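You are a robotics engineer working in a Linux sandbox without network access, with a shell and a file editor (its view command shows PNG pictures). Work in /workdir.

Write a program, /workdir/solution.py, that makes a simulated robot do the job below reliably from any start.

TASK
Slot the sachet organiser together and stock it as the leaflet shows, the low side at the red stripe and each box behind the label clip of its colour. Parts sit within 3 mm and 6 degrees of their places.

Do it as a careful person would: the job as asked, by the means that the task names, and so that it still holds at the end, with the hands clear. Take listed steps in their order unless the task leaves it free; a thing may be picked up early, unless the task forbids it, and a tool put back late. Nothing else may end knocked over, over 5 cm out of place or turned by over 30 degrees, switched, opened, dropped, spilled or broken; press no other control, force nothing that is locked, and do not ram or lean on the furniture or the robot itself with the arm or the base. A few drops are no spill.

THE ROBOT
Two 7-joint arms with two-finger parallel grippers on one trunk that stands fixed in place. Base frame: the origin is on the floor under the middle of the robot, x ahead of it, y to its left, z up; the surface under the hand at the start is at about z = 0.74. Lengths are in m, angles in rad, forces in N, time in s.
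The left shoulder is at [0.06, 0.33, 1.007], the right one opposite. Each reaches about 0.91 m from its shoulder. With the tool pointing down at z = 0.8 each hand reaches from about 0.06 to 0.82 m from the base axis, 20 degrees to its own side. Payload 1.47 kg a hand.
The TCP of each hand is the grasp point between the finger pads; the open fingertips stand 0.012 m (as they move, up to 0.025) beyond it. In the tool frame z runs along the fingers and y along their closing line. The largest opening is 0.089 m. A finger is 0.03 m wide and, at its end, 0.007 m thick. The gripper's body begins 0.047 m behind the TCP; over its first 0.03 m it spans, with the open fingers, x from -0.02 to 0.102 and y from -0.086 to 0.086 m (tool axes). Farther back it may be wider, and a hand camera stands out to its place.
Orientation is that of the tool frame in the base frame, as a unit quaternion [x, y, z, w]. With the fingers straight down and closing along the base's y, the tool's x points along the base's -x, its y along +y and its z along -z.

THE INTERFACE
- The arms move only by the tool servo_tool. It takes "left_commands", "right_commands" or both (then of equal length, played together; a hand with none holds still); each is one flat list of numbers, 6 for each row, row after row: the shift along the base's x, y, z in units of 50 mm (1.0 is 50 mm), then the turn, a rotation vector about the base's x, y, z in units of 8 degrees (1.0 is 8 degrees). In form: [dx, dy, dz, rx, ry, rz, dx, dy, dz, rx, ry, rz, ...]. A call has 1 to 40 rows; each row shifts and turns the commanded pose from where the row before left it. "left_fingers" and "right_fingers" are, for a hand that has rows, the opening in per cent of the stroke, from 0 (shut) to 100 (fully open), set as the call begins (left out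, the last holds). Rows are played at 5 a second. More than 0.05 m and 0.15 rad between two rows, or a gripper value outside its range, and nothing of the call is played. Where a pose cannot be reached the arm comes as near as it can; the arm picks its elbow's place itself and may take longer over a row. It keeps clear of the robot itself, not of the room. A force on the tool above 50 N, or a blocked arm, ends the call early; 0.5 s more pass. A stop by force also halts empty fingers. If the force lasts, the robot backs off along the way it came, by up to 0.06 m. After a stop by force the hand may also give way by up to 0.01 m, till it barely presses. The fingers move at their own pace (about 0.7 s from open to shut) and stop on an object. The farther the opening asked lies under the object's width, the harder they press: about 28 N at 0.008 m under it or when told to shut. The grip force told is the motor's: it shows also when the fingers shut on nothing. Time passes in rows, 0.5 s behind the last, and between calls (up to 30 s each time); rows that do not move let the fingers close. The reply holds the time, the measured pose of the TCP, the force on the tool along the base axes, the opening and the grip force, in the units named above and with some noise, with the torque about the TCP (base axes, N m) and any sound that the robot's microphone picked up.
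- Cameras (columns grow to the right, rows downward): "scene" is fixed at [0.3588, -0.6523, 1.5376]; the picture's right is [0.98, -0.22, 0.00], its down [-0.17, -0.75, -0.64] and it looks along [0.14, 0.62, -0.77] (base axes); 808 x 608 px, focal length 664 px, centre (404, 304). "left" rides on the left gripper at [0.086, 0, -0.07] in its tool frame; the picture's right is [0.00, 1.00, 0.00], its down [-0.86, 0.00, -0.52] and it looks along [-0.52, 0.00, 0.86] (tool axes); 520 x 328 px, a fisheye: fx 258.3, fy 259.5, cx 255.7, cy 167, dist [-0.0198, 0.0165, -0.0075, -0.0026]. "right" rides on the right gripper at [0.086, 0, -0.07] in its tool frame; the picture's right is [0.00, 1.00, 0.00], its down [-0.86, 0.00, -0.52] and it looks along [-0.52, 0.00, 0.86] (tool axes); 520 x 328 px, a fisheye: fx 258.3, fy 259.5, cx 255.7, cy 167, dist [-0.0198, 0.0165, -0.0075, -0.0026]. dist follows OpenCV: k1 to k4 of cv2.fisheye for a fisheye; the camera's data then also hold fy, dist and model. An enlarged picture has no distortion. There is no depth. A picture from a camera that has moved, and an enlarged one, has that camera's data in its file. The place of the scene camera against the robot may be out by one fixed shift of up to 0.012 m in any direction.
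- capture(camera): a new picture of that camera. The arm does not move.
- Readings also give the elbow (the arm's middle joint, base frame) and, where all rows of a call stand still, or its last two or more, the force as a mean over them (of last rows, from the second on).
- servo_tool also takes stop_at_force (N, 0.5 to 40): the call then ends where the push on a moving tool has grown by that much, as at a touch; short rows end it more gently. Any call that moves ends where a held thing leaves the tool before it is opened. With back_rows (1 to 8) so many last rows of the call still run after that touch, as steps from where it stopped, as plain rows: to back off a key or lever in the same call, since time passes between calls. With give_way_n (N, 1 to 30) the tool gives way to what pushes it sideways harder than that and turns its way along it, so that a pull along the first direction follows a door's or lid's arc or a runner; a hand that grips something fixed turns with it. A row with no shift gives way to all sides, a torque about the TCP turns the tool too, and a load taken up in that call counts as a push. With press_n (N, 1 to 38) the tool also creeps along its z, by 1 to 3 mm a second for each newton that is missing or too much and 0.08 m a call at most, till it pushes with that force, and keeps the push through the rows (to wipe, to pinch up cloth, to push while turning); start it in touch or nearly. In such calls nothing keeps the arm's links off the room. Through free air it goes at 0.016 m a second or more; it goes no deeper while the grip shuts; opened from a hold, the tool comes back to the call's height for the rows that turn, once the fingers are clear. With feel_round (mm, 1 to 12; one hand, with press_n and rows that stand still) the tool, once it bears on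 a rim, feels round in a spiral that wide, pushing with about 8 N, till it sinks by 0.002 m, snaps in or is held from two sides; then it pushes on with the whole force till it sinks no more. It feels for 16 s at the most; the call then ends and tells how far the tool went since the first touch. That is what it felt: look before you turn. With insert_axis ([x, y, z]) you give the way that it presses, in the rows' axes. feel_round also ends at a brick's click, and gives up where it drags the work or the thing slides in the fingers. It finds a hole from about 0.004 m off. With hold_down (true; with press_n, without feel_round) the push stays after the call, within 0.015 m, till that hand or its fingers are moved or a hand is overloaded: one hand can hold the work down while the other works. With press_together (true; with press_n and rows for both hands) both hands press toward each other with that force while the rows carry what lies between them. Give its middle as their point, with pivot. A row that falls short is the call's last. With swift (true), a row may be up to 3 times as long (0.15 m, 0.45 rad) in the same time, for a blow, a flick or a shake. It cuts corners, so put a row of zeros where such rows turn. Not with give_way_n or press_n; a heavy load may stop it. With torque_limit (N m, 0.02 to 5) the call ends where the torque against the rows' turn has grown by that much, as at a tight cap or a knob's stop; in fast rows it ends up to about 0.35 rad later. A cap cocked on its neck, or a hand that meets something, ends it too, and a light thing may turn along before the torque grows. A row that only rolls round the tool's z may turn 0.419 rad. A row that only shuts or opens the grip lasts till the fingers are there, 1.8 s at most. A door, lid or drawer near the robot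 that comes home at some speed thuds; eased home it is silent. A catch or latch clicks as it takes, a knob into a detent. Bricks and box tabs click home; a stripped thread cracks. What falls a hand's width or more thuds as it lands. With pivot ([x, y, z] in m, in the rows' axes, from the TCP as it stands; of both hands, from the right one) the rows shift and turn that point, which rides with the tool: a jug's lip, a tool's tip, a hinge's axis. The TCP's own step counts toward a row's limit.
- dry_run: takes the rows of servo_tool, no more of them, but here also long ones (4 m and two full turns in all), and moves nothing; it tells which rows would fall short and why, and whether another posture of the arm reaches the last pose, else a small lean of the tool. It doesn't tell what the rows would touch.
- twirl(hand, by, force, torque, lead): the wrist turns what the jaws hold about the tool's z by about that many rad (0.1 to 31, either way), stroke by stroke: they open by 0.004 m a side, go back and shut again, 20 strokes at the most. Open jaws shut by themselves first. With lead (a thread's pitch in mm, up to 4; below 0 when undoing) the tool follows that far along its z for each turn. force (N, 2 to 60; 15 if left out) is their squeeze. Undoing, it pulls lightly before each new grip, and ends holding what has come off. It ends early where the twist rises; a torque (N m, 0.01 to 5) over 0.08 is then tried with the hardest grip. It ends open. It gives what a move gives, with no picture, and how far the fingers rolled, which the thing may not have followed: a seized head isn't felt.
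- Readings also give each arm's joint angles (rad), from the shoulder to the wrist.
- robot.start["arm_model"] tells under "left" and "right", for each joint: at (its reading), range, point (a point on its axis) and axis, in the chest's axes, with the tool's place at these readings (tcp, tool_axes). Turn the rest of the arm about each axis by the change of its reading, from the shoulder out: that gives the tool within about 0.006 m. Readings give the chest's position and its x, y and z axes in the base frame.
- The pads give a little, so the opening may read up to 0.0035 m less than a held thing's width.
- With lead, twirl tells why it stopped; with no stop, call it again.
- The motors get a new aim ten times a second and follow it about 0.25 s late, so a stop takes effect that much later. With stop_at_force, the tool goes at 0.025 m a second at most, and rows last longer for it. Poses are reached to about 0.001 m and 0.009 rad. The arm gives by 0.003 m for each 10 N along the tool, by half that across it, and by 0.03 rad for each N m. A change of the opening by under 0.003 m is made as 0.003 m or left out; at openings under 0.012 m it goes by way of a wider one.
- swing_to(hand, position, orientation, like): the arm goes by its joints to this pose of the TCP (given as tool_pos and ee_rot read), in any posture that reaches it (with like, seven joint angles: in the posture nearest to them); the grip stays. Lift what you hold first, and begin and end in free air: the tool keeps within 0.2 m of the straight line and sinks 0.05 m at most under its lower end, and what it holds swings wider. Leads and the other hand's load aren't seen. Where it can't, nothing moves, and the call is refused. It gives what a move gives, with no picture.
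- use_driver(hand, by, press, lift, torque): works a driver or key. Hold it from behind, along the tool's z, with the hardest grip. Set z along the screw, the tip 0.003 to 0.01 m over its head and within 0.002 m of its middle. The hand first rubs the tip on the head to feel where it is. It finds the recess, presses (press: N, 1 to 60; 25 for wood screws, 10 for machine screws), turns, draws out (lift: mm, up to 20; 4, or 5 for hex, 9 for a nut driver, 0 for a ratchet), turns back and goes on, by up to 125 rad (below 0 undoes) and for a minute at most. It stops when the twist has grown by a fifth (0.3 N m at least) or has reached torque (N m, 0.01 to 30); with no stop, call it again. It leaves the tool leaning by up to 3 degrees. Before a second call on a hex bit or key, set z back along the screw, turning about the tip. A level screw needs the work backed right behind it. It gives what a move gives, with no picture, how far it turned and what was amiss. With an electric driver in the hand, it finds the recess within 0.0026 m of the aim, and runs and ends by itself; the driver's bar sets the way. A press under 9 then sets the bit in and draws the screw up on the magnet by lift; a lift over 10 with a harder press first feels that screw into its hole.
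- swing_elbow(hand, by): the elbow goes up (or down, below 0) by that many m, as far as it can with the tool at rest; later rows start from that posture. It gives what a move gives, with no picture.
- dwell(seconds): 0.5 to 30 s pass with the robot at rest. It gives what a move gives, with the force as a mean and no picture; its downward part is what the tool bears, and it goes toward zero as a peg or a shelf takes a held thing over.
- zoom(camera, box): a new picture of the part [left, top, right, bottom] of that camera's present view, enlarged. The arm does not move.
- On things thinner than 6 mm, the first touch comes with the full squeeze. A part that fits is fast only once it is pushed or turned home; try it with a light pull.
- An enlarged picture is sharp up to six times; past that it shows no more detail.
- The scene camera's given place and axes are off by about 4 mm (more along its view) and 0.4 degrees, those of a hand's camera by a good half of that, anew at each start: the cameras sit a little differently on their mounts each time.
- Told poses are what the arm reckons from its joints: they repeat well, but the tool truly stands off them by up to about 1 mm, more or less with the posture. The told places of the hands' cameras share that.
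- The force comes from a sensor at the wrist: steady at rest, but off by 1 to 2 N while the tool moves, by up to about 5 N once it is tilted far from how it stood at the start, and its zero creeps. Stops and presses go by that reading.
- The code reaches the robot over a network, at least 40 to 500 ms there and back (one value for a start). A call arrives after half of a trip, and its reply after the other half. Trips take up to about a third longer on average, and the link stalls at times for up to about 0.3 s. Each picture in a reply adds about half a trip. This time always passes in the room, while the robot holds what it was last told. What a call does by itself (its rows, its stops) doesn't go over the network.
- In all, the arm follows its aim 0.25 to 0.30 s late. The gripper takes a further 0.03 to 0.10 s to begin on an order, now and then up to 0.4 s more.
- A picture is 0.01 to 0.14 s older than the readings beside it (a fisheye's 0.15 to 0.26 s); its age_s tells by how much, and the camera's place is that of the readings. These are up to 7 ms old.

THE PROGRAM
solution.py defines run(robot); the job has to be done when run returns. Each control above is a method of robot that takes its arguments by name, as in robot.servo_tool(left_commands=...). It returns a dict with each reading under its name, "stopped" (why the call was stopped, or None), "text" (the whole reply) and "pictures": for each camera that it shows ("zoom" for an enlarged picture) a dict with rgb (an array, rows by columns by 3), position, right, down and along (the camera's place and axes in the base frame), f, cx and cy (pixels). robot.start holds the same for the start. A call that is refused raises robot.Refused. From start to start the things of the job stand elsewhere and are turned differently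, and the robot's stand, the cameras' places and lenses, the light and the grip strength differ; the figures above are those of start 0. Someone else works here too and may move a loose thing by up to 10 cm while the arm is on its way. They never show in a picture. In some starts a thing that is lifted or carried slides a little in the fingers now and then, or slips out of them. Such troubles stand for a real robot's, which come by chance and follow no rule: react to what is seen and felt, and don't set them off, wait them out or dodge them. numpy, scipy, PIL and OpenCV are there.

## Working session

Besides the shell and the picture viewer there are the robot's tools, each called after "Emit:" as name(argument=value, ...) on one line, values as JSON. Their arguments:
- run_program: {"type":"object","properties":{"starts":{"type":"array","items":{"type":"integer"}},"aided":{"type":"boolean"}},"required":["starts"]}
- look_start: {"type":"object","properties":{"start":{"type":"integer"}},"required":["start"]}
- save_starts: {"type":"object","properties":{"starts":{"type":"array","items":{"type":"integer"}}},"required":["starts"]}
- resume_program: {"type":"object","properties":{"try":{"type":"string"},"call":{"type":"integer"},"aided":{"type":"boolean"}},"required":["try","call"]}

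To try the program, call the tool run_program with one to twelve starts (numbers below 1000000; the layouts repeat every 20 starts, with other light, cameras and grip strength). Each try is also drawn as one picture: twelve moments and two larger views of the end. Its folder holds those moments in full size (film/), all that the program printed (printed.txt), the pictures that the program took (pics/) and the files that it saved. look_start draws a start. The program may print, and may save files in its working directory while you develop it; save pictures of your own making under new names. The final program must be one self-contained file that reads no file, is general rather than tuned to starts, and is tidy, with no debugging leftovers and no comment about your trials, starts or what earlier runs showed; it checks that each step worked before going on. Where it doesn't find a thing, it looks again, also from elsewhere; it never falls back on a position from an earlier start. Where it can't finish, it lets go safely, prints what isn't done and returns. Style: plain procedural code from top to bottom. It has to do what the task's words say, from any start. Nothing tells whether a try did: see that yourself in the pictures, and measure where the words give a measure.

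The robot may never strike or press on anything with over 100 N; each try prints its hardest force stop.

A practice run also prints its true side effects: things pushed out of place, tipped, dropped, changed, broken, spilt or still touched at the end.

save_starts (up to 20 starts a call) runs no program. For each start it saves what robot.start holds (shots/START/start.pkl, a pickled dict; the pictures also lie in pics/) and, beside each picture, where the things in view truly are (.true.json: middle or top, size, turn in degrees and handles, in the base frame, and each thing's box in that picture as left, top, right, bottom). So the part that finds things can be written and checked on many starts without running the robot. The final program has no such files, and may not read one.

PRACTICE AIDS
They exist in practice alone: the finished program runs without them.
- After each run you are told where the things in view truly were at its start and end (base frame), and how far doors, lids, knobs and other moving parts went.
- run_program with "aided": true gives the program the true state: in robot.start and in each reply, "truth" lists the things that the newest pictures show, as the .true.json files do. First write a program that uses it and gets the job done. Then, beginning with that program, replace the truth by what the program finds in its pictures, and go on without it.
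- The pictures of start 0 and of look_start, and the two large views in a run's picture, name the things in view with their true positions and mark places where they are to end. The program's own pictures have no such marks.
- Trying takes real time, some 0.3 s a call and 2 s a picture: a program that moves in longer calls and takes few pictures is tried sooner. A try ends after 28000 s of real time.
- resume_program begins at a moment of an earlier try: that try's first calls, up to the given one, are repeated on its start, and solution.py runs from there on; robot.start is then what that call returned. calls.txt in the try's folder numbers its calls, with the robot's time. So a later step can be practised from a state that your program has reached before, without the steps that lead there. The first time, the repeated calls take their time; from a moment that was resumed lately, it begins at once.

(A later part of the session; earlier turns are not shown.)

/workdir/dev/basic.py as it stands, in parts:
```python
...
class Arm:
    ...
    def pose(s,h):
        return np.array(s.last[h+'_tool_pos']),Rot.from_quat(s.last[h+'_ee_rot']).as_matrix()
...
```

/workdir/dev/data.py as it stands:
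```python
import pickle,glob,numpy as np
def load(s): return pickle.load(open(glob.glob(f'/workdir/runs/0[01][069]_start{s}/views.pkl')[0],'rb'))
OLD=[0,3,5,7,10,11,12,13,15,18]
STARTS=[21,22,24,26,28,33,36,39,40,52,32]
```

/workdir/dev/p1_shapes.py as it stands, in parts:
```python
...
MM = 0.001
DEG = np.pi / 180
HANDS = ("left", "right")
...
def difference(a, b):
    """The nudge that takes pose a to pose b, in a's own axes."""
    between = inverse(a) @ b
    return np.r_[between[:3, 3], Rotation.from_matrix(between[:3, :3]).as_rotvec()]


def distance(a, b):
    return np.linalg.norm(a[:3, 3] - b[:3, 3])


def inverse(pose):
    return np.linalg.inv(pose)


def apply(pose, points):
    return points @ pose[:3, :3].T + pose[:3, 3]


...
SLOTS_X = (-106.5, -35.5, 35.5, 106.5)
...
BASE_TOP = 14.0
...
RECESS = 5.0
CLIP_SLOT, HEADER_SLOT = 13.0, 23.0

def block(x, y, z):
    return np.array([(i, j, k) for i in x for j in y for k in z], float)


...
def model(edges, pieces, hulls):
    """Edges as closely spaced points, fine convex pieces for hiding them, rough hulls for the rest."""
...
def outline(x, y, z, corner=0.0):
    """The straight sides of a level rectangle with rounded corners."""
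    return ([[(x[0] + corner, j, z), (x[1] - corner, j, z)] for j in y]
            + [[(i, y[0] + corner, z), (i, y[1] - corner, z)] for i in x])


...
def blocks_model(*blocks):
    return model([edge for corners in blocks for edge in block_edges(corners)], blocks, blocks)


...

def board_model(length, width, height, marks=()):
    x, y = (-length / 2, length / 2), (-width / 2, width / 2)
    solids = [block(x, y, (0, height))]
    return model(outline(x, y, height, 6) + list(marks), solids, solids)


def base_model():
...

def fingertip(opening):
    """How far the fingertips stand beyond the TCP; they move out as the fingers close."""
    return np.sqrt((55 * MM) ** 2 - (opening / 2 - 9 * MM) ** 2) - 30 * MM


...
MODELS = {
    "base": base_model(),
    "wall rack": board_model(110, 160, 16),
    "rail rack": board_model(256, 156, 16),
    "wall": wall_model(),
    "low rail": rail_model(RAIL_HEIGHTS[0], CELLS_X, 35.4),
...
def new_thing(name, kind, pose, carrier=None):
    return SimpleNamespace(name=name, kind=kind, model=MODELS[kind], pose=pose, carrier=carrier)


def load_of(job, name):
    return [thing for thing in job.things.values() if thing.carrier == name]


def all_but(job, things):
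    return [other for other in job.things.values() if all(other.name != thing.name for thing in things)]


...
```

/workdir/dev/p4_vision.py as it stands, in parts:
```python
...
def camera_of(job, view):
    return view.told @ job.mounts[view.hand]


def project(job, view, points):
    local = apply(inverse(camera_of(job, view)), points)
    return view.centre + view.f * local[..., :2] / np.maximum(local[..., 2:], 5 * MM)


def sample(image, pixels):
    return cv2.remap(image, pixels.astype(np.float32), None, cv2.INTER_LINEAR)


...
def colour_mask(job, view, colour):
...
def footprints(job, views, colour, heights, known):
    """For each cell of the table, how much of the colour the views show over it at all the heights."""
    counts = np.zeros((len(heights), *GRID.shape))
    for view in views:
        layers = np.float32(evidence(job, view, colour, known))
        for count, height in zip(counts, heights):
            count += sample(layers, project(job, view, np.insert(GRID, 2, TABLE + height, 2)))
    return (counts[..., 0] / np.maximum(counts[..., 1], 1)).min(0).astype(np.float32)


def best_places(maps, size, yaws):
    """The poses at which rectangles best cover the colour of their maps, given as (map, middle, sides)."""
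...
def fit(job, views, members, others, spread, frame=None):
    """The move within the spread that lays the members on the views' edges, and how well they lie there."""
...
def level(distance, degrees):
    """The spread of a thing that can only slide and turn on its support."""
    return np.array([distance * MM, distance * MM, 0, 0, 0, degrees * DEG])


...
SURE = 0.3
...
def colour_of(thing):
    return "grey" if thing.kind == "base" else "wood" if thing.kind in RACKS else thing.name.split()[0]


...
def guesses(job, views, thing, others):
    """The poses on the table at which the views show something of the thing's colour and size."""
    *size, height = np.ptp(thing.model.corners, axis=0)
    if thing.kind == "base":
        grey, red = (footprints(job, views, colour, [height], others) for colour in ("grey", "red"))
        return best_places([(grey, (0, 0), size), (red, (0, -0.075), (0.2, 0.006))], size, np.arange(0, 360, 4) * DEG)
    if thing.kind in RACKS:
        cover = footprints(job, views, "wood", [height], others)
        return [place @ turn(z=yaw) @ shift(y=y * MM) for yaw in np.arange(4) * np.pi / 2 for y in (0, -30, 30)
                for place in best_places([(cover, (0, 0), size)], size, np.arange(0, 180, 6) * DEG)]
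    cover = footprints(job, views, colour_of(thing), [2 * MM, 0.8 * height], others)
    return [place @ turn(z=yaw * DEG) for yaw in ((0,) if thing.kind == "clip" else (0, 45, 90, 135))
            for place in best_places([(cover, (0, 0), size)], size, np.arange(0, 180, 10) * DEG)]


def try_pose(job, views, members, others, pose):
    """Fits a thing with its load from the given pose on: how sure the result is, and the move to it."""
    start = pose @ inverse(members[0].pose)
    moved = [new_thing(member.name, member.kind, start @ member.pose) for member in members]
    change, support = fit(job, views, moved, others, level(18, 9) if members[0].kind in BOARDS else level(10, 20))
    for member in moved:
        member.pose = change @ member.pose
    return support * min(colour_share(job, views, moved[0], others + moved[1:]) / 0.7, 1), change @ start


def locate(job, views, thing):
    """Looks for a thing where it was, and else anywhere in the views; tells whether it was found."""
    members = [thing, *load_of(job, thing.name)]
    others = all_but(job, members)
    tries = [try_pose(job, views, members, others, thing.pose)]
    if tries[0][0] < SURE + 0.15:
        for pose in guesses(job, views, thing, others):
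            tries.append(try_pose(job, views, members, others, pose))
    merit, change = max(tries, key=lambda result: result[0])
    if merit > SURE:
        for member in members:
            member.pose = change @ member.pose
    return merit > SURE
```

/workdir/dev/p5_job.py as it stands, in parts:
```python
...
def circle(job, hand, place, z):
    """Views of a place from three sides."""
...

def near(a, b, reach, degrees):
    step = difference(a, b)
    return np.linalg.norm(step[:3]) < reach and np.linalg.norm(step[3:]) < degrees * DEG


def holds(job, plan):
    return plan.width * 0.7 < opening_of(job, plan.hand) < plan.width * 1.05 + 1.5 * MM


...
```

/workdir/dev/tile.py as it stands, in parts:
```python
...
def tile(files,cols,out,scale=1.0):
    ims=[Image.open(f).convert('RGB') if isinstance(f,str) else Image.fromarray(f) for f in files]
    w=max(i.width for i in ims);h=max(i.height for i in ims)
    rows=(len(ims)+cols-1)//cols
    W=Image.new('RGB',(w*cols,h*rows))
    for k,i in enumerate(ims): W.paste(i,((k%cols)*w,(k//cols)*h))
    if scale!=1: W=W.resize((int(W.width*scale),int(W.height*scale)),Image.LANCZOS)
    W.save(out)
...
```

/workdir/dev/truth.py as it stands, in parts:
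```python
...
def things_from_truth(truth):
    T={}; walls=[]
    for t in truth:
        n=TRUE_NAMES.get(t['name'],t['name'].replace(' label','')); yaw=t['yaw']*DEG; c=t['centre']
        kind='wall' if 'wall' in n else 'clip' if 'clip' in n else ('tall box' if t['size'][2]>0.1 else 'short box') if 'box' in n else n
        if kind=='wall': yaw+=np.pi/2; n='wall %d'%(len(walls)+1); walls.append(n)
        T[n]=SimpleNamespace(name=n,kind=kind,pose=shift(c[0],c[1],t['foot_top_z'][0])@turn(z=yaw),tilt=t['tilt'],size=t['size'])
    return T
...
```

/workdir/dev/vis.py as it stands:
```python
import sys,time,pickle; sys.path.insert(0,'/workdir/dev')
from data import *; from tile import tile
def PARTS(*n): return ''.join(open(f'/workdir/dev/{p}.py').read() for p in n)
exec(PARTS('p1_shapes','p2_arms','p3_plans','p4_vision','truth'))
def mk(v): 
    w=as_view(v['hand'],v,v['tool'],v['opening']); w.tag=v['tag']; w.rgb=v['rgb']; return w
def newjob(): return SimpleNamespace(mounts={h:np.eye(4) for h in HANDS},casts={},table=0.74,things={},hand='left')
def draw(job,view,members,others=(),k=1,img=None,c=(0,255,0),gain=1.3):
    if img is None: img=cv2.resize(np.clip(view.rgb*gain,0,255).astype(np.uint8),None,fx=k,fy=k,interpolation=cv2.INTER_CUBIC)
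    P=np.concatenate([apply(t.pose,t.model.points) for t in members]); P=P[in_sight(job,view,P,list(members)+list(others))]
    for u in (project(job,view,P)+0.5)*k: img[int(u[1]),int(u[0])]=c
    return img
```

```bash
cd /workdir; cat > dev/sum.py <<'E'
import sys,re
for d in sys.argv[1:]:
    print('==',d); line=''
    for l in open(d+'/log.txt'):
        t,l=l[:4].strip(),l[5:].strip()
        if l.startswith('pick ') and '=' not in l:
            if line: print(line)
            m=re.match(r'pick (.*) (left|right) cost (\S+) grip \[(.*)\] lean (\S+) call (\d+)',l); line='%s#%s %s %s c%s L%s |'%(t,m[6],m[1],m[2][0],m[3],m[5])
        elif l.startswith('locate') and line:
            m=re.match(r'locate = (.*) v(\d+) (\w+) (.*) err ?(.*)',l); line+=' %s%s'%('' if m[3]=='True' else 'v%s!'%m[2],m[4].replace('0.','.'))
            if m[1]=='base': be=m[5]
        elif l.startswith('pick = False'): line+=' MISS'+l[12:]
        elif l.startswith('sight'): hand=l[13:]
        elif l.startswith('lower'): line+=' B%s H%s L %s'%(be,hand.split(' w ')[0],re.sub(r' \[.*','',l[8:]).replace('True ','').replace('False','NO'))
        elif l.startswith('FEEL'): line+=' FEEL'
        elif l.startswith(('search','recover')): line+=' '+l[:30].upper()
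        elif l.startswith('inspect'): line+=' I'
        elif l.startswith('FINAL'): print(line); line=''; print(l)
E
python3 dev/sum.py runs/016_start42 | sed 's/\b0\././g' | cut -c1-600
```

```text
== runs/016_start42
51#31 wall 1 r c0.8 L0 | .63 .56 .76 B(.4 -.6 .0|-.5) H(-.7 .1 .0|-.3) L h -.3 (-.6 -.6 .0|-.5)
112#46 wall 2 r c0.6 L0 | .60 .69 .68 B(.5 -.6 .0|-.4) H(-.6 -.1 -.5|.3) L h -.0 (-.6 -.2 .0|-.4)
139#60 wall 3 r c0.6 L0 | .63 .69 .64 B(.6 -.6 .0|-.4) H(-.5 -.3 -.4|-.3) L h -.2 (-.7 .1 .0|-.4)
167#74 wall 4 r c0.0 L0 | .66 .65 .62 FEEL B(.7 -.4 .0|-.3) H(-.2 -.4 .5|.5) L h -.4 (.2 -.4 .0|-.3) I .57
206#95 tall rail l c0.4 L10 | .48 .63 .63 B(1.1 -.9 .0|-.0) H(.2 .3 .4|.0) L h -.3 (-1.1 -.6 -.0|-.0) I .57
254#117 medium rail l c0.2 L0 | .35/.36 .07 .62 .60 B(.7 -1.8 .0|-.2) H(-.5 -.2 .6|-.0) L h -.3 (.6 -.9 -.0|-.2) I .46
304#139 low rail l c0.2 L0 | v42!.29/.06 .06 SEARCH RAIL RACK .52 MISS (-12.3 59.2 -259.4|11.4) w 16.0
327#148 low rail l c0.0 L0 | v46!.28/.06 .05 SEARCH RAIL RACK .51 MISS (-11.8 59.8 -259.7|11.3) w 16.0
347#156 low rail l c0.0 L0 | v50!.30/.09 .06 SEARCH RAIL RACK .53 MISS (-12.4 61.1 -259.8|11.2) w 16.0
366#164 low rail l c0.0 L0 | .30/.08 .07 .58 .63 FEEL B(1.0 -2.2 .0|-.1) H(.7 .8 .1|-.1) L h -.2 (-.0 -3.8 -.0|-.1) tilt 1 I .47
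423#186 yellow clip l c2.1 L0 | .86 .53 .62 B(.9 -.4 .0|.3) H L h -.1 
460#201 red clip l c1.2 L10 | .79 .54 .49 B(1.5 -.5 .0|.3) H(-.2 .1 .3|.3) L h .2 (-.6 -.9 -.0|.3)
489#215 blue clip l c1.1 L-10 | .86 .59 .60 FEEL B(1.3 -.4 .0|.3) H L h -.2 
526#230 pink clip l c1.1 L-10 | .85 .59 .57 B(1.0 -.0 .0|.2) H(-.9 -.3 .5|-.5) L h -.2 (.6 .4 -.0|.2)
555#244 green clip l c1.0 L0 | .77 .68 .71 B(.8 .1 .0|.2) H(-1.2 .3 .4|.3) L h -.4 (-.7 .6 -.0|.2)
586#258 brown clip l c0.8 L0 | .72 .62 .67 B(.8 .5 .0|.4) H(-1.2 .1 .0|.4) L h -.2 (-.9 1.2 .0|.4) I .45/.38 .36
631#279 header l c0.4 L10 | .66 .56 .58 B(1.6 -1.1 .0|.3) H L h .9  I .49
676#301 yellow box r c0.6 L-10 | .56 .56 .57 B(1.8 -.6 .0|.0) H L h .3 
712#315 blue box l c2.7 L0 | .74 .58 .61 B(1.6 -.6 .0|.4) H L h .3 
747#330 brown box r c2.7 L0 | .67 .46 .45/.04 B(1.3 -.3 .0|-.1) H(-.4 -2.3 -.8|-.1) L h .7 (1.0 -2.6 -.0|-.1) I .46
793#351 red box r c3.3 L-10 | .84 .62 .58 B(1.9 -.6 .0|.0) H(-.0 -.3 -1.0|.0) L h .7 (-.9 1.4 -.0|.0)
830#365 pink box l c4.8 L-10 | .68 .58 .54 B(.9 -.9 .0|.3) H(.3 -1.3 -.9|.4) L h .2 (1.1 -.5 -.0|.3)
871#380 green box l c4.7 L-10 | .73 .58 .54 B(.8 -.0 .0|.3) H(.6 .1 -.0|.0) L h .3 (-1.3 .9 -.0|-.7) I .44/.04
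FINAL slot 1(-.0 .3 .0|.0) slot 2(-.4 .7 .0|.0) slot 3(.3 .3 .0|.0) slot 4(-.1 .7 .0|.0) tall rail(.0 .4 .0|.0) medium rail(-1.0 -.1 .0|.0) low rail(-1.1 .4 .0|.0) green clip(-1.6 -.3 .0|.0) red clip(-1.1 .4 .0|.0) pink clip(-.5 .2 .0|.0) brown clip(-1.7 1.2 .0|.0) brown box(-2.4 2.8 .0|.0) green box(-2.4 2.4 .0|-1.0) red box(-2.8 2.0 .0|.0) pink box(.0 -.1 .0|.0)
```

```bash
cd /workdir; python3 dev/sum.py runs/016_start47 | sed 's/\b0\././g' | cut -c1-420 | head -7;  python3 dev/sum.py runs/016_start44 | sed 's/\b0\././g' | cut -c1-420; python3 dev/sum.py runs/016_start48 | sed 's/\b0\././g' | cut -c1-300 | sed -n 6,11p; grep -A12 "search pink" runs/016_start45/log.txt | cut -c1-150 | head -6
```

```text
== runs/016_start47
46#31 wall 1 r c0.9 L0 | .64 .65 .52 FEEL B(1.2 -.2 .0|.5) H(2.4 -.6 .6|.4) L h -.5 (-.2 -1.7 .0|.5)
107#47 wall 2 r c0.6 L0 | .65 .57 .55 B(1.4 -.3 .0|.4) H(1.5 -.4 -.1|.4) L h .1 (.1 -.9 .0|.4)
133#61 wall 3 r c0.6 L0 | .72 .55 .53 B(1.1 -.4 .0|.4) H(1.6 -.8 .2|.5) L h -.1 (.2 -1.6 .0|.4)
159#75 wall 4 r c0.0 L0 | .66 .60 .51 B(1.3 .1 .0|.2) H(.4 -.9 -.3|.1) L h -.1 (.6 -1.9 .0|.2) I .60
193#95 tall rail l c0.2 L0 | .50 .66 .65 FEEL B(.8 .2 .0|.7) H(-2.3 .4 -6.7|.3) L NO h 5.6 (-.9 3.2 -.0|-.3) tilt 1 .51 .60 FEEL B(.0 -.1 .0|-.2) H(-1.9 .0 -6.6|-.3) L NO h 42.6 (6.2 1.8 27.0|-.2) tilt 6 .64 .63 FEEL B(.9 .5 .0|-.2) H(-3.5 .6 -16.6|-.4) tilt 6 L NO h 33.5 (-6.9 .7 16.0|-.2) tilt 7 I .27/.31 .27
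306#141 medium rail r c0.3 L10 | .43/.43 .11 v44!.02/.05 .03 v45!.04/.22 .04 v46!.02/.06 .03 v47!.05/.22 .04 v48!.03/.05 .03 v49!.05/.21 .06 v50!.02/.04 .02 v51!.05/.22 .04 I v57!.06/.06 .02
== runs/016_start44
46#31 wall 1 r c2.7 L0 | .57 .58 .61 B(-1.5 .5 -.0|.7) H(-.5 -.4 -.3|-.2) L h .1 (-.3 1.2 -.0|.7)
107#46 wall 4 r c1.6 L10 | .61 .66 .64 B(-1.8 -.1 -.0|.4) H(-1.0 -.0 .0|.4) L h -.1 (-1.0 1.4 -.0|.4)
137#60 wall 2 r c1.4 L0 | .54 .63 .66 B(-1.0 -.9 -.0|.3) H(-.4 .3 -.8|.4) L h .2 (-.9 .2 -.0|.3) tilt 1
168#74 wall 3 r c0.8 L0 | .59 .67 .64 B(-1.5 -1.0 -.0|.4) H(.1 -.1 .1|-.4) L h -.2 (-.3 .9 -.0|.4) I .53
210#94 tall rail l c0.2 L0 | .52 .63 .59 FEEL B(-1.6 -.1 -.0|.0) H(.7 -.8 .1|.2) L h -.2 (-.4 3.0 -.0|-1.0) tilt 2 I .55
263#117 medium rail l c0.5 L-10 | .47 .69 .68 B(-.0 .2 -.0|.4) H(1.1 -.7 .0|.4) L h .1 (-.1 -.8 -.0|.4) I .57
312#139 low rail l c1.4 L-10 | .33/.07 .06 .49 .55 FEEL B(-.9 1.9 .0|.5) H(.8 -1.0 -1.4|.1) L h .1 (-.5 .7 .0|.5) tilt 1 I .37/.32 .32
368#162 pink clip l c1.9 L0 | .87 .63 .66 B(-.2 .8 .0|.3) H(.5 -.4 -.4|.4) L h .3 (-.8 -.8 .0|.3)
403#177 red clip r c2.1 L0 | .79 .46 .61 B(-.9 -.1 .0|.5) H(-.6 -.6 .4|-.5) L h -.5 (.5 -1.3 .0|-.5) tilt 1
433#192 green clip r c1.1 L0 | .66 .53 .61 B(-2.5 1.9 .0|.8) H(-.8 .1 -.1|-.1) L h -.5 (-.9 -.3 .0|-.2)
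460#206 yellow clip r c1.1 L0 | .80 .54 .55 B(-.6 -.7 .0|.5) H L h -.3 
487#220 brown clip r c0.9 L0 | .59 .56 .57 B(-1.9 1.3 .0|.5) H(-1.3 .3 .7|.2) L h -.2 (-1.2 -.5 .0|.5)
515#234 blue clip r c0.8 L0 | .87 MISS  w 28.0
528#240 blue clip r c0.8 L0 | .00/.74 MISS  w 28.0
531#243 blue clip r c0.8 L0 | .70 .58 .59 B(-1.8 1.2 .0|.5) H L h 1.9  I .47
567#263 header l c0.3 L0 | .57 .58 .61 FEEL B(-1.2 .7 .0|.2) H L h 1.4  I .54
623#286 blue box l c1.1 L0 | .89 .55 .58 B(-.5 .1 .0|.2) H L h .7 
657#301 yellow box r c2.9 L0 | .85 .61 .59 B(-.4 -.6 .0|.7) H L h .3 
689#316 brown box r c2.5 L0 | .82 .58 .59 B(-.4 .7 .0|.7) H(-.1 -.9 -.8|.4) L h .6 (-.0 -2.6 .0|.7) I .48
FINAL slot 1(.4 -.3 .0|-1.0) slot 2(.4 -.4 .0|-1.0) slot 3(-.4 .4 .0|-1.0) slot 4(-.4 .3 .0|-1.0) tall rail(1.0 .1 .0|.0) medium rail(.0 .0 .0|.0) low rail(.0 -.1 .0|.0) green clip(-.2 -.2 .0|-1.0) red clip(.0 -.1 .0|.0) pink clip(-.9 -1.0 .0|.0) brown clip(.8 -.1 .0|.0) brown box(.6 -2.5 .0|.0) green box(354.3 166.1 -14.0|-5.0) red box(-361.2 139.0 -14.0|28.0) pink box(287.4 150.8 -14.0|59.0)
193#94 tall rail r c10.5 L-30 | .63 .56 .56 B(1.2 .8 .0|.8) H(1.8 -.9 -.3|-.2) L h .1 (1.5 .4 .0|-.2) I .52
231#114 medium rail l c0.3 L0 | .40/.39 .39 .60 .56 B(-.5 -.6 .0|.7) H(.6 -.1 .2|.5) L h -.4 (.3 -.1 .0|.7) I .46
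280#136 low rail l c0.2 L0 | v42!.29/.09 .06 SEARCH RAIL RACK .48 MISS (26.8 55.6 -258.8|-26.7) w 16.1
301#145 low rail l c0.0 L0 | v46!.29/.11 .06 SEARCH RAIL RACK .51 MISS (26.6 53.9 -259.4|-26.6) w 16.1
319#153 low rail l c0.0 L0 | v50!.30/.10 .10 SEARCH RAIL RACK .51 MISS (25.7 53.3 -259.0|-26.8) w 16.1
338#161 low rail l c0.0 L0 | v54!.28/.11 .09 SEARCH RAIL RACK .43/.43 .26 MISS (26.6 54.0 -259.1|-26.4) w 16.1
  50  search pink box
 100   locate = pink box v22 False 0.00 err (-8659.0 406.0 0.0|-82.0)
 121   locate = pink box v30 False 0.00 err (-8659.0 406.0 0.0|-82.0)
 126 FINAL slot 1(10.5 155.8 2.0|145.0) slot 2(10.5 226.8 2.0|145.0) slot 3(10.5 297.8 2.0|145.0) slot 4(10.5 368.8 2.0|145.0) tall rail(311.4 -50.5 -
 126 real 269 s, calls 67, views 30
```

```bash
cd /workdir; cat >> dev/vis.py <<'E'
def rec(run,n):
    v=pickle.load(open(f'/workdir/runs/{run}/v/{n:03d}.pkl','rb')); w=mk(v); st=v['state']; job=newjob()
    job.mounts,job.casts,job.filled,job.hand=st['mounts'],st['casts'],st['filled'],st['hand']
    job.things={k:new_thing(k,kind,pose,c) for k,(kind,pose,c) in st['things'].items()}
    w.truth=things_from_truth(v['truth']) if v['truth'] else {}; w.raw=v
    return job,w
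E
cat > /tmp/f.py <<'E'
exec(open('/workdir/dev/vis.py').read())
ims=[]
job,w=rec('016_start42',42); r=job.things['rail rack']; ims.append(draw(job,w,[r,*load_of(job,r.name)],c=(255,0,0)))
for n in (2,3): 
    job,_=rec('016_start45',15); _,w=rec('016_start45',n); t=new_thing('pink box','short box',w.truth['pink box'].pose)
    ims.append(draw(job,w,[t])); 
    if n==2: ims.append(np.uint8(np.dstack([colour_mask(job,w,'pink'),colour_mask(job,w,'red'),w.striped])*255))
    u=project(job,w,apply(t.pose,np.array([[0,0.02,0.03],[0,-0.02,0.03],[0.028,0,0.03],[-0.028,0,0.03]]))); print(job.casts)
tile(ims,4,'/workdir/pics/t.png',0.6)
E
python3 /tmp/f.py; grep -E "pick|locate" runs/016_start48/log.txt | tail -12 | cut -c1-150
```

```text
{'left': array([-0.00746946, -0.0043446 ]), 'right': array([-0.04531507,  0.02112423])}
{'left': array([-0.00746946, -0.0043446 ]), 'right': array([-0.04531507,  0.02112423])}
 344  locate = rail rack v54 False 0.28/0.11 0.09 err (1.2 0.6 0.0|0.5)
 358   locate = rail rack v57 True 0.43/0.43 0.26 err (1.0 0.8 0.0|0.6)
 358 pick = False (26.6 54.0 -259.1|-26.4) w 16.1
 358 pick low rail left cost 0.0 grip [ 0.  0. 47.] lean 0 call 169
 371  locate = rail rack v58 False 0.29/0.11 0.07 err (1.0 0.8 0.0|0.6)
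 385   locate = rail rack v61 True 0.50 err (1.2 0.8 0.0|0.6)
 385 pick = False (26.7 53.7 -259.3|-26.6) w 16.1
 385 pick low rail left cost 0.0 grip [ 0.  0. 47.] lean 0 call 177
 390  locate = rail rack v62 True 0.30/0.11 0.06 err (0.7 0.8 0.0|0.6)
 404 pick = True (-0.1 -0.4 0.1|-0.5) w 4.7
 407  locate = base v63 True 0.48 err (-0.2 0.9 0.0|0.4)
 410  locate = base v64 True 0.56 err (-0.1 0.1 0.0|0.5)
```

View /workdir/pics/t.png

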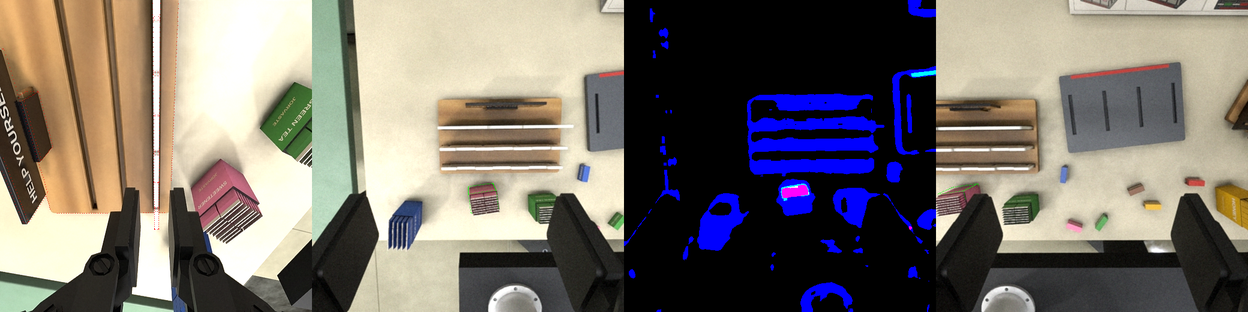

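```bash
cd /workdir; cat > /tmp/f.py <<'E'
exec(open('/workdir/dev/vis.py').read())
from PIL import Image
import re
def rect(job,w,pose,z,X,Y,k=4):
    x,y=np.meshgrid(np.arange(*X,1/k),np.arange(*Y,1/k)); return sample(w.rgb,project(job,w,apply(pose,np.stack([x,y,0*x+z],-1)*MM)))
log=open('/workdir/runs/016_start42/log.txt').read()
out=[]
for name,X in (('rail rack',(-135,0)),('wall rack',(-65,65))):
    n=int(re.findall(name+r' v(\d+) True',log)[-1]); job,_=rec('016_start42',n+1); _,w=rec('016_start42',n); p=job.things[name].pose
    eye=apply(inverse(p),camera_of(job,w)[:3,3]); print(name,n,eye)
    if name=='rail rack' and eye[0]<0: X=(0,135)
    im=rect(job,w,p,16,X,(-85,85)); out.append(im)
    g=im.astype(float).mean(2); col=g[:,240:280].mean(1); d=np.abs(np.gradient(col)); print([round(i/4-85,1) for i in range(1,len(d)-1) if d[i]>d[i-1] and d[i]>=d[i+1] and d[i]>3])
    row=g[(85+20)*4-4:(85+20)*4+4].mean(0); d=np.abs(np.gradient(row)); print([round(i/4+X[0],1) for i in range(1,len(d)-1) if d[i]>d[i-1] and d[i]>=d[i+1] and d[i]>2])
Image.fromarray(np.hstack(out)).resize((700,450)).save('/workdir/pics/t.png')
E
python3 /tmp/f.py
```

```text
rail rack 81 [0.05504616 0.06106985 0.26260342]
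[-64.5, -62.5, -57.5, -55.8, -24.8, -22.8, -19.0, -16.2, 15.0, 17.0, 19.2, 21.8, 24.5, 26.0, 26.8, 38.8, 42.8, 54.8, 56.2, 56.8, 61.0, 61.8, 63.2, 64.0, 77.8, 78.5, 81.5]
[-101.5]
wall rack 24 [ 0.08716103 -0.06055315  0.24602399]
[-63.8, -55.2, -24.5, -23.5, -19.0, -17.0, -15.2, 16.2, 19.5, 22.8, 24.8, 56.0, 58.0, 62.8, 64.8]
[-42.8, -40.5, -36.0, -35.5, 41.8, 42.8, 54.8, 57.2, 58.8, 60.2]
```

View /workdir/pics/t.png

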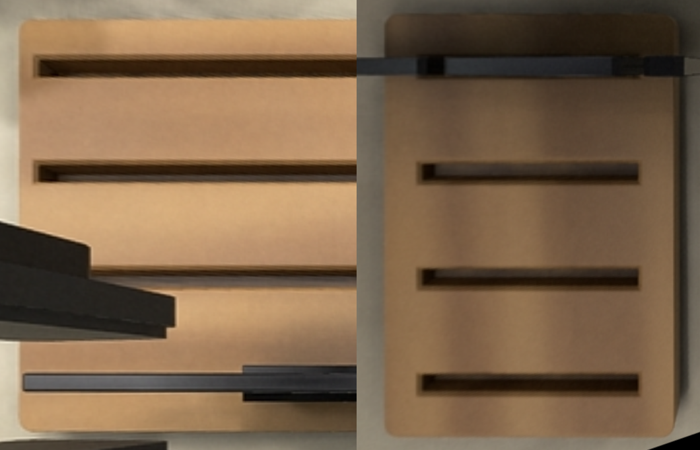

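```bash
cd /workdir; python3 - <<'E'
p='dev/p1_shapes.py'; s=open(p).read()
old=s[s.index('def board_model('):s.index('def fingertip(')]
s=s.replace(old,'''def board_model(length, width, height, slots, marks=()):
    """A board whose slots, given as (x, y, half length, half width), have a 1.5 mm lead-in."""
    x, y = (-length / 2, length / 2), (-width / 2, width / 2)
    edges = outline(x, y, height, 6) + list(marks)
    for (i, j, a, b), lead in product(slots, (0, 1.5)):
        edges += outline((i - a - lead, i + a + lead), (j - b - lead, j + b + lead), height - 1.5 + lead)
    return model(edges, [block(x, y, (0, height - 1.5))], [block(x, y, (0, height))])


''')
s=s.replace('''    "base": base_model(),
    "wall rack": board_model(110, 160, 16),
    "rail rack": board_model(256, 156, 16),
''','''    "base": board_model(250, 160, BASE_TOP, [(x, 0, 2.9, 40.4) for x in SLOTS_X],
                        outline((-100, 100), (-78, -72), BASE_TOP)[1:]),
    "wall rack": board_model(110, 160, 16, [(0, y, 40.6, 3.1) for y in (-60, -20, 20, 60)]),
    "rail rack": board_model(256, 156, 16, [(0, y, 120.6, 3.1) for y in (-60, -20, 20)]),
''').replace('HEADER_SLOT = 13.0, 23.0','HEADER_SLOT = 13.0, 22.0')
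open(p,'w').write(s)
p='dev/p4_vision.py'; s=open(p).read()
s=s.replace('''    return (counts[..., 0] / np.maximum(counts[..., 1], 1)).min(0).astype(np.float32)
''','''    return (counts[..., 0] / np.maximum(counts[..., 1], 1)).astype(np.float32)
''').replace('how much of the colour the views show over it at all the heights."""','how much of the colour the views show over it at each of the heights."""')
s=s.replace('(footprints(job, views, colour, [height], others) for colour','(footprints(job, views, colour, [height], others)[0] for colour').replace('footprints(job, views, "wood", [height], others)\n','footprints(job, views, "wood", [height], others)[0]\n')
s=s.replace('''    cover = footprints(job, views, colour_of(thing), [2 * MM, 0.8 * height], others)
''','''    low, high = footprints(job, views, colour_of(thing), [2 * MM, 0.8 * height], others)
    maps = [(low, (0, 0), size), (np.minimum(low, high), (0, 0), size)]
''').replace('''            for place in best_places([(cover, (0, 0), size)], size, np.arange(0, 180, 10) * DEG)]
''','''            for place in best_places(maps, size, np.arange(0, 180, 10) * DEG)]
''').replace('else level(10, 20))','else level(14, 23))')
old=s[s.index('    if tries[0][0] < SURE + 0.15:'):]
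s=s.replace(old,'''    if tries[0][0] < SURE + 0.2:
        tries += [try_pose(job, views, members, others, pose) for pose in guesses(job, views, thing, others)]
    merit, change = max(tries, key=lambda result: result[0])
    found = merit > (SURE - 0.1 if near(thing.pose, change @ thing.pose, 5 * MM, 5) else SURE)
    if found:
        for member in members:
            member.pose = change @ member.pose
    return found
''')
open(p,'w').write(s)
p='dev/p5_job.py'; s=open(p).read()
old=s[s.index('def near('):s.index('def holds(')]
s=s.replace(old,''); open(p,'w').write(s)
p='dev/p1_shapes.py'; s=open(p).read()
s=s.replace('def inverse(pose):',old+'def inverse(pose):'); open(p,'w').write(s)
E
cat > /tmp/g.py <<'E'
exec(open('/workdir/dev/vis.py').read())
import glob,collections
R=collections.defaultdict(list)
for run in sys.argv[1:]:
    files=sorted(glob.glob(f'/workdir/runs/{run}/v/*.pkl'))
    for f in files:
        n=int(f[-7:-4]); st=pickle.load(open(f,'rb'))['state']
        held=[k for k,(kind,p,c) in st['things'].items() if c in HANDS]
        if not held: continue
        job,w=rec(run,n); part=job.things[held[0]]
        c=[t for t in w.truth.values() if t.kind==part.kind and (t.name==part.name or t.kind=='wall') and distance(t.pose,part.pose)<0.03]
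        if not c: continue
        t=c[0]; size=np.ptp(part.model.corners,axis=0)
        raw=[x for x in w.raw['truth'] if abs(x['centre'][0]-t.pose[0,3])<1e-6 and abs(x['centre'][1]-t.pose[1,3])<1e-6][0]
        mid=np.array([0,0,size[2]/2]); tool=w.gripper.pose
        def e(p): return tool[:3,:3].T@(apply(p,mid)-raw['centre'])/MM
        frame=tool.copy(); frame[:3,3]=apply(tool,np.array([0,0,0.015]))
        e0=e(part.pose); others=all_but(job,[part]); out=[]
        for spread in (np.array([2*MM,1.5*MM,2*MM,0.7*DEG,1.5*DEG,0.7*DEG]),np.array([8*MM,1.1*MM,16*MM,0.5*DEG,10*DEG,0.5*DEG])):
            ch,sup=fit(job,[w],[part],[],spread,frame); d=difference(frame,ch@frame); out.append((e(ch@part.pose),sup,d))
        R[part.kind].append((run[-2:],n,e0,out,raw['tilt']))
pickle.dump(R,open('/tmp/R%s.pkl'%sys.argv[1][-2:],'wb'))
E
(OMP_NUM_THREADS=1 python3 /tmp/g.py 016_start41 016_start42 016_start43 & OMP_NUM_THREADS=1 python3 /tmp/g.py 016_start44 016_start47 016_start48 016_start50; wait)
cat > /tmp/h.py <<'E'
import pickle,numpy as np,collections
np.set_printoptions(suppress=True,precision=1)
R=collections.defaultdict(list)
for f in ('41','44'):
    for k,v in pickle.load(open(f'/tmp/R{f}.pkl','rb')).items(): R[k]+=v
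for k,v in R.items():
    g=[x for x in v if np.abs(x[2]).max()<4]
    print(k,len(g),'nominal',np.mean([x[2] for x in g],0),np.std([x[2] for x in g],0))
    for i in (0,1):
        E=np.array([x[3][i][0] for x in g]); S=[x[3][i][1] for x in g]; D=np.array([x[3][i][2][3:] for x in g])*57.3
        print('   ',E.mean(0),E.std(0),'max',np.abs(E).max(0),'rot',D.mean(0),D.std(0),'sup %.2f %.2f'%(np.min(S),np.median(S)))
    for x in v:
        if np.abs(x[2]).max()>=4: print('      slide',x[0],x[1],x[2],'tilt',x[4],[(o[0],round(o[1],2),o[2][4]*57.3//1) for o in x[3]])
E
python3 /tmp/h.py | sed 's/array//g; s/np.float64//g'
```

```text
wall 56 nominal [-0.2 -0.1  0.1] [1.1 0.5 0.5]
    [-0.2 -0.2  0.1] [1.2 1.  0.6] max [3.2 2.1 1.8] rot [-0.  -0.2  0.1] [0.2 0.7 0.3] sup 0.29 0.60
    [-0.7 -0.2  1.6] [2.4 1.  4.5] max [10.   2.6 22.7] rot [-0.1  0.1  0.1] [0.4 4.  0.3] sup 0.06 0.55
tall rail 12 nominal [-0.1 -0.3 -0. ] [0.9 0.3 0.5]
    [-0.4 -0.2 -0.6] [0.7 1.1 1.5] max [2.  2.1 3.5] rot [-0.1 -0.2  0.1] [0.3 0.5 0.3] sup 0.33 0.54
    [ 1.7 -0.2 -0.4] [6.7 1.  2.9] max [13.5  1.9  5.3] rot [-0.1  0.1  0.1] [0.2 2.2 0.3] sup 0.09 0.48
      slide 47 31 [ 1.5  0.6 -7. ] tilt 0 [(([-1.1,  0.2, -3. ]), (0.6), (-2.0)), (([-1.6,  0.4, -0.4]), (0.66), (-1.0))]
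      slide 47 32 [ 2.3  0.6 -6.7] tilt 0 [(([-0.8,  0.3, -3.3]), (0.66), (-3.0)), (([-1. ,  0.7, -0.6]), (0.71), (-1.0))]
      slide 47 33 [ 1.9  0.3 -5.3] tilt 0 [(([-0.5,  0.2, -2. ]), (0.66), (-2.0)), (([-1.1,  0.2, -0.8]), (0.69), (-2.0))]
      slide 47 34 [ 1.9  0.  -6.6] tilt 0 [(([-0.6, -0.4, -2.7]), (0.67), (-2.0)), (([-1.2, -0.1, -0.7]), (0.72), (-1.0))]
      slide 47 35 [ 3.7 -0.1 -5. ] tilt 6 [(([0.5, 0.1, 1. ]), (0.64), (-4.0)), (([-0.9, -0.2,  1. ]), (0.63), (-6.0))]
      slide 47 36 [ 3.5  0.5 -4.6] tilt 6 [(([0.6, 0.1, 0.9]), (0.6), (-5.0)), (([-0.7,  0.4,  0.7]), (0.6), (-6.0))]
medium rail 18 nominal [0.1 0.2 0.6] [0.6 0.3 0.6]
    [-0.5 -0.4  2.1] [0.6 0.9 2.9] max [1.5 1.8 6.6] rot [ 0.1 -0.7 -0. ] [0.3 0.5 0.1] sup 0.40 0.60
    [-2.4 -0.6 -0.8] [1.9 1.  2.6] max [4.8 2.  5.5] rot [ 0.3 -6.2  0.1] [0.5 7.5 0.1] sup 0.27 0.62
      slide 42 38 [   0.3   -0.6 -128.4] tilt 0 [(([  -0.8,   -2. , -129.3]), (0.85), (-1.0)), (([  -0.8,   -1.7, -129.4]), (0.88), (-1.0))]
      slide 44 38 [ -23.3   -0.8 -125.8] tilt 0 [(([ -22.1,    0.6, -125.6]), (0.86), (-1.0)), (([ -22.2,    0.8, -125.4]), (0.86), (0.0))]
low rail 22 nominal [-0.5 -0.  -0. ] [0.9 0.5 0.4]
    [-0.9 -0.4 -0.2] [1.1 0.9 0.5] max [2.3 1.8 1.1] rot [-0.1 -0.7 -0. ] [0.3 0.9 0.2] sup 0.29 0.69
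    [-1.9 -0.4  0.4] [3.6 1.  5.4] max [11.2  1.8 20.4] rot [ 0.1 -0.5 -0. ] [0.6 3.4 0.2] sup 0.24 0.66
clip 59 nominal [-0.4 -0.   0. ] [0.9 0.4 1. ]
    [-0.2 -0.2 -0.2] [1.  0.8 1. ] max [2.3 1.9 4.3] rot [-0.   0.2  0. ] [0.1 0.4 0.2] sup 0.18 0.72
    [ 0.7 -0.  -1.5] [2.4 0.6 3.8] max [ 8.3  1.9 13.4] rot [-0.  -0.2  0. ] [0.  2.4 0. ] sup 0.33 0.77
      slide 44 52 [ -1.2  -3.7 -99.8] tilt 0 [(([  -1. ,   -2.6, -100.9]), (0.61), (-1.0)), (([   7. ,   -3.4, -113.8]), (0.48), (-8.0))]
short box 12 nominal [-0.3  0.2 -0.2] [0.6 0.4 0.4]
    [-2.2  0.7  2.8] [0.5 0.5 0.5] max [2.9 1.9 3.4] rot [-0.   1.4  0.2] [0.2 0.4 0.5] sup 0.84 0.95
    [-2.3  0.7  3. ] [0.6 0.5 0.6] max [3.1 1.9 3.9] rot [-0.1  1.5  0.1] [0.2 0.4 0.3] sup 0.87 0.96
      slide 43 94 [-6.5  0.7 -2.9] tilt 0 [(([-6.7,  0. , -1.4]), (0.87), (1.0)), (([-8.5,  0.1, -5.6]), (0.99), (-10.0))]
      slide 43 95 [-6.3  0.3 -2.8] tilt 0 [(([-5.8, -1. , -2.7]), (0.88), (1.0)), (([-10.4,   0.3,  -1.9]), (0.98), (-10.0))]
      slide 43 96 [-10.5  -0.1  -2. ] tilt 7 [(([-10.5,  -1. ,  -4.5]), (0.84), (1.0)), (([-11.8,  -0.7,  -9.5]), (0.93), (-10.0))]
      slide 43 97 [-10.2  -1.1  -1.8] tilt 7 [(([-10.9,   0.7,  -3.3]), (0.86), (1.0)), (([-16.1,  -1.9,  -9.1]), (0.9), (-6.0))]
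      slide 43 98 [-11.4  -0.3  -1.7] tilt 9 [(([-12. ,   0.4,  -2.1]), (0.83), (1.0)), (([-23.5,  -0.2,   8.2]), (0.92), (-10.0))]
      slide 43 99 [-11.5  -0.3  -2. ] tilt 9 [(([-11.9,   0.6,  -3.5]), (0.84), (1.0)), (([-16.8,   0.1,  -4.5]), (0.92), (-10.0))]
      slide 43 105 [ 4.9 -1.1 -1.4] tilt 0 [(([ 1.8, -0.5, -2.5]), (0.25), (-3.0)), (([ 5.4, -0.5,  8.4]), (0.29), (-1.0))]
      slide 43 106 [ 4.3 -1.6 -0.6] tilt 0 [(([ 2.9, -0.4, -2.1]), (0.22), (-2.0)), (([ 1.3, -0.7, -4.5]), (0.3), (-7.0))]
      slide 43 107 [ 9.   1.7 -0.6] tilt 14 [(([9.6, 1.7, 1.4]), (0.22), (1.0)), (([10.2,  0.6, 12.9]), (0.38), (4.0))]
      slide 43 108 [10.7  1.7  0.3] tilt 18 [(([11.6,  2.8,  0.1]), (0.22), (-1.0)), (([3.7, 0.2, 3.4]), (0.25), (1.0))]
      slide 43 109 [15.6  1.5  1.4] tilt 22 [(([17. ,  4.1,  2.4]), (0.26), (0.0)), (([14.7,  0.6, 24.5]), (0.35), (-3.0))]
      slide 43 110 [17.   2.1  2.4] tilt 26 [(([17.2,  1.7,  3.8]), (0.27), (-2.0)), (([12.4,  1.2, -4.5]), (0.45), (-8.0))]
tall box 6 nominal [-1.1  0.  -0.8] [0.8 0.2 0.5]
    [-2.  -0.4  0.4] [0.8 0.3 0.4] max [3.1 0.8 1.3] rot [-0.   1.5  0.1] [0.3 0.6 0.2] sup 0.81 0.87
    [-2.  -0.4  0.3] [0.8 0.3 0.5] max [3.1 0.7 1.3] rot [-0.   1.6  0.1] [0.2 0.5 0.1] sup 0.82 0.87
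```

```bash
cd /workdir; grep -A9 "pick pink box" runs/016_start43/log.txt | cut -c1-150 | head -12;  grep -A6 "pick tall rail" runs/016_start47/log.txt | cut -c1-150; cat > /tmp/f.py <<'E'
exec(open('/workdir/dev/vis.py').read())
ims=[]
for n in (93,94):
    job,_=rec('016_start43',94); _,w=rec('016_start43',n); t=job.things['pink box']
    if n==93: t=new_thing('pink box','short box',w.truth['pink box'].pose)
    ims.append(draw(job,w,[t]))
job,_=rec('016_start43',15); _,w=rec('016_start43',13); im=draw(job,w,[SimpleNamespace(pose=w.gripper.pose,model=w.gripper.model)],gain=2)
g=w.gripper; u=project(job,w,apply(g.pose,g.model.points))
for p in u:
    if 0<=p[0]<519 and 0<=p[1]<519: im[int(p[1]+.5),int(p[0]+.5)]=(255,0,0)
ims.append(im)
tile(ims,3,'/workdir/pics/t.png',0.8)
E
python3 /tmp/f.py
```

```text
 734 pick pink box right cost 3.5 grip [ -0. -15.  83.] lean 20 call 335
 743  locate = pink box v93 True 0.80 err (-0.6 7.3 0.0|-0.2)
 753 pick = True (-0.5 7.5 -0.0|-0.1) w 51.3
 753 put 
 758  locate = base v94 True 0.41/0.07 err (-0.3 -1.4 0.0|0.2)
 758  sight = hand (-0.8 7.1 -0.0|-0.0) w 51.3
 764  locate = base v95 True 0.42/0.09 0.06 err (0.4 -0.9 0.0|0.2)
 764  sight = hand (-0.4 6.9 0.0|0.3) w 51.3
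 771  FEEL ['the right tool went since the first touch: [0.0052, 0.0001, -0.0024]']
 788  lower = False h 68.9 (-3.5 15.0 68.0|2.2) tilt 7 [-1.3  2.2  6.1]
 193 pick tall rail left cost 0.2 grip [ 0.  0. 79.] lean 0 call 95
 199  locate = rail rack v30 True 0.50 err (-1.9 0.5 0.0|-0.1)
 206 pick = True (-2.1 0.2 0.0|-0.2) w 5.1
 206 put 
 210  locate = base v31 True 0.66 err (-0.5 -0.4 0.0|0.5)
 210  sight = hand (-1.5 0.5 -7.0|-0.2) w 4.9
 212  locate = base v32 True 0.65 err (0.8 0.2 0.0|0.7)
```

View /workdir/pics/t.png

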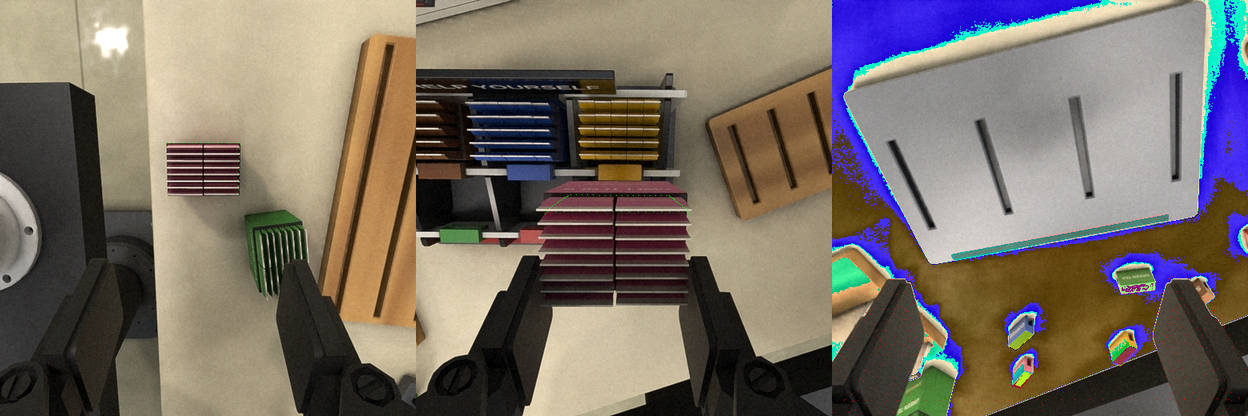

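```bash
cd /workdir; cat > /tmp/f.py <<'E'
exec(open('/workdir/dev/vis.py').read())
from PIL import Image
out=[]
for run,n in (('016_start44',2),('016_start42',13)):
    job,_=rec(run,15); _,w=rec(run,n); g=w.gripper; print(w.raw['opening'],fingertip(w.raw['opening']))
    k=3; im=cv2.resize(np.uint8(255*(w.rgb/255.)**0.5),None,fx=k,fy=k,interpolation=cv2.INTER_CUBIC)
    pad=w.raw['opening']/2/MM; tip=fingertip(w.raw['opening'])/MM
    m=blocks_model(block((-15,15),(pad,pad+7),(tip-42,tip)))
    for p in (project(job,w,apply(g.pose,m.points))+0.5)*k: cv2.circle(im,(int(p[0]),int(p[1])),1,(255,0,0),-1)
    out.append(im[315*k:500*k,370*k:520*k])
Image.fromarray(np.hstack(out)).save('/workdir/pics/t.png')
E
python3 /tmp/f.py
```

```text
0.0888 0.012093229859444145
0.0887 0.012135228728464266
```

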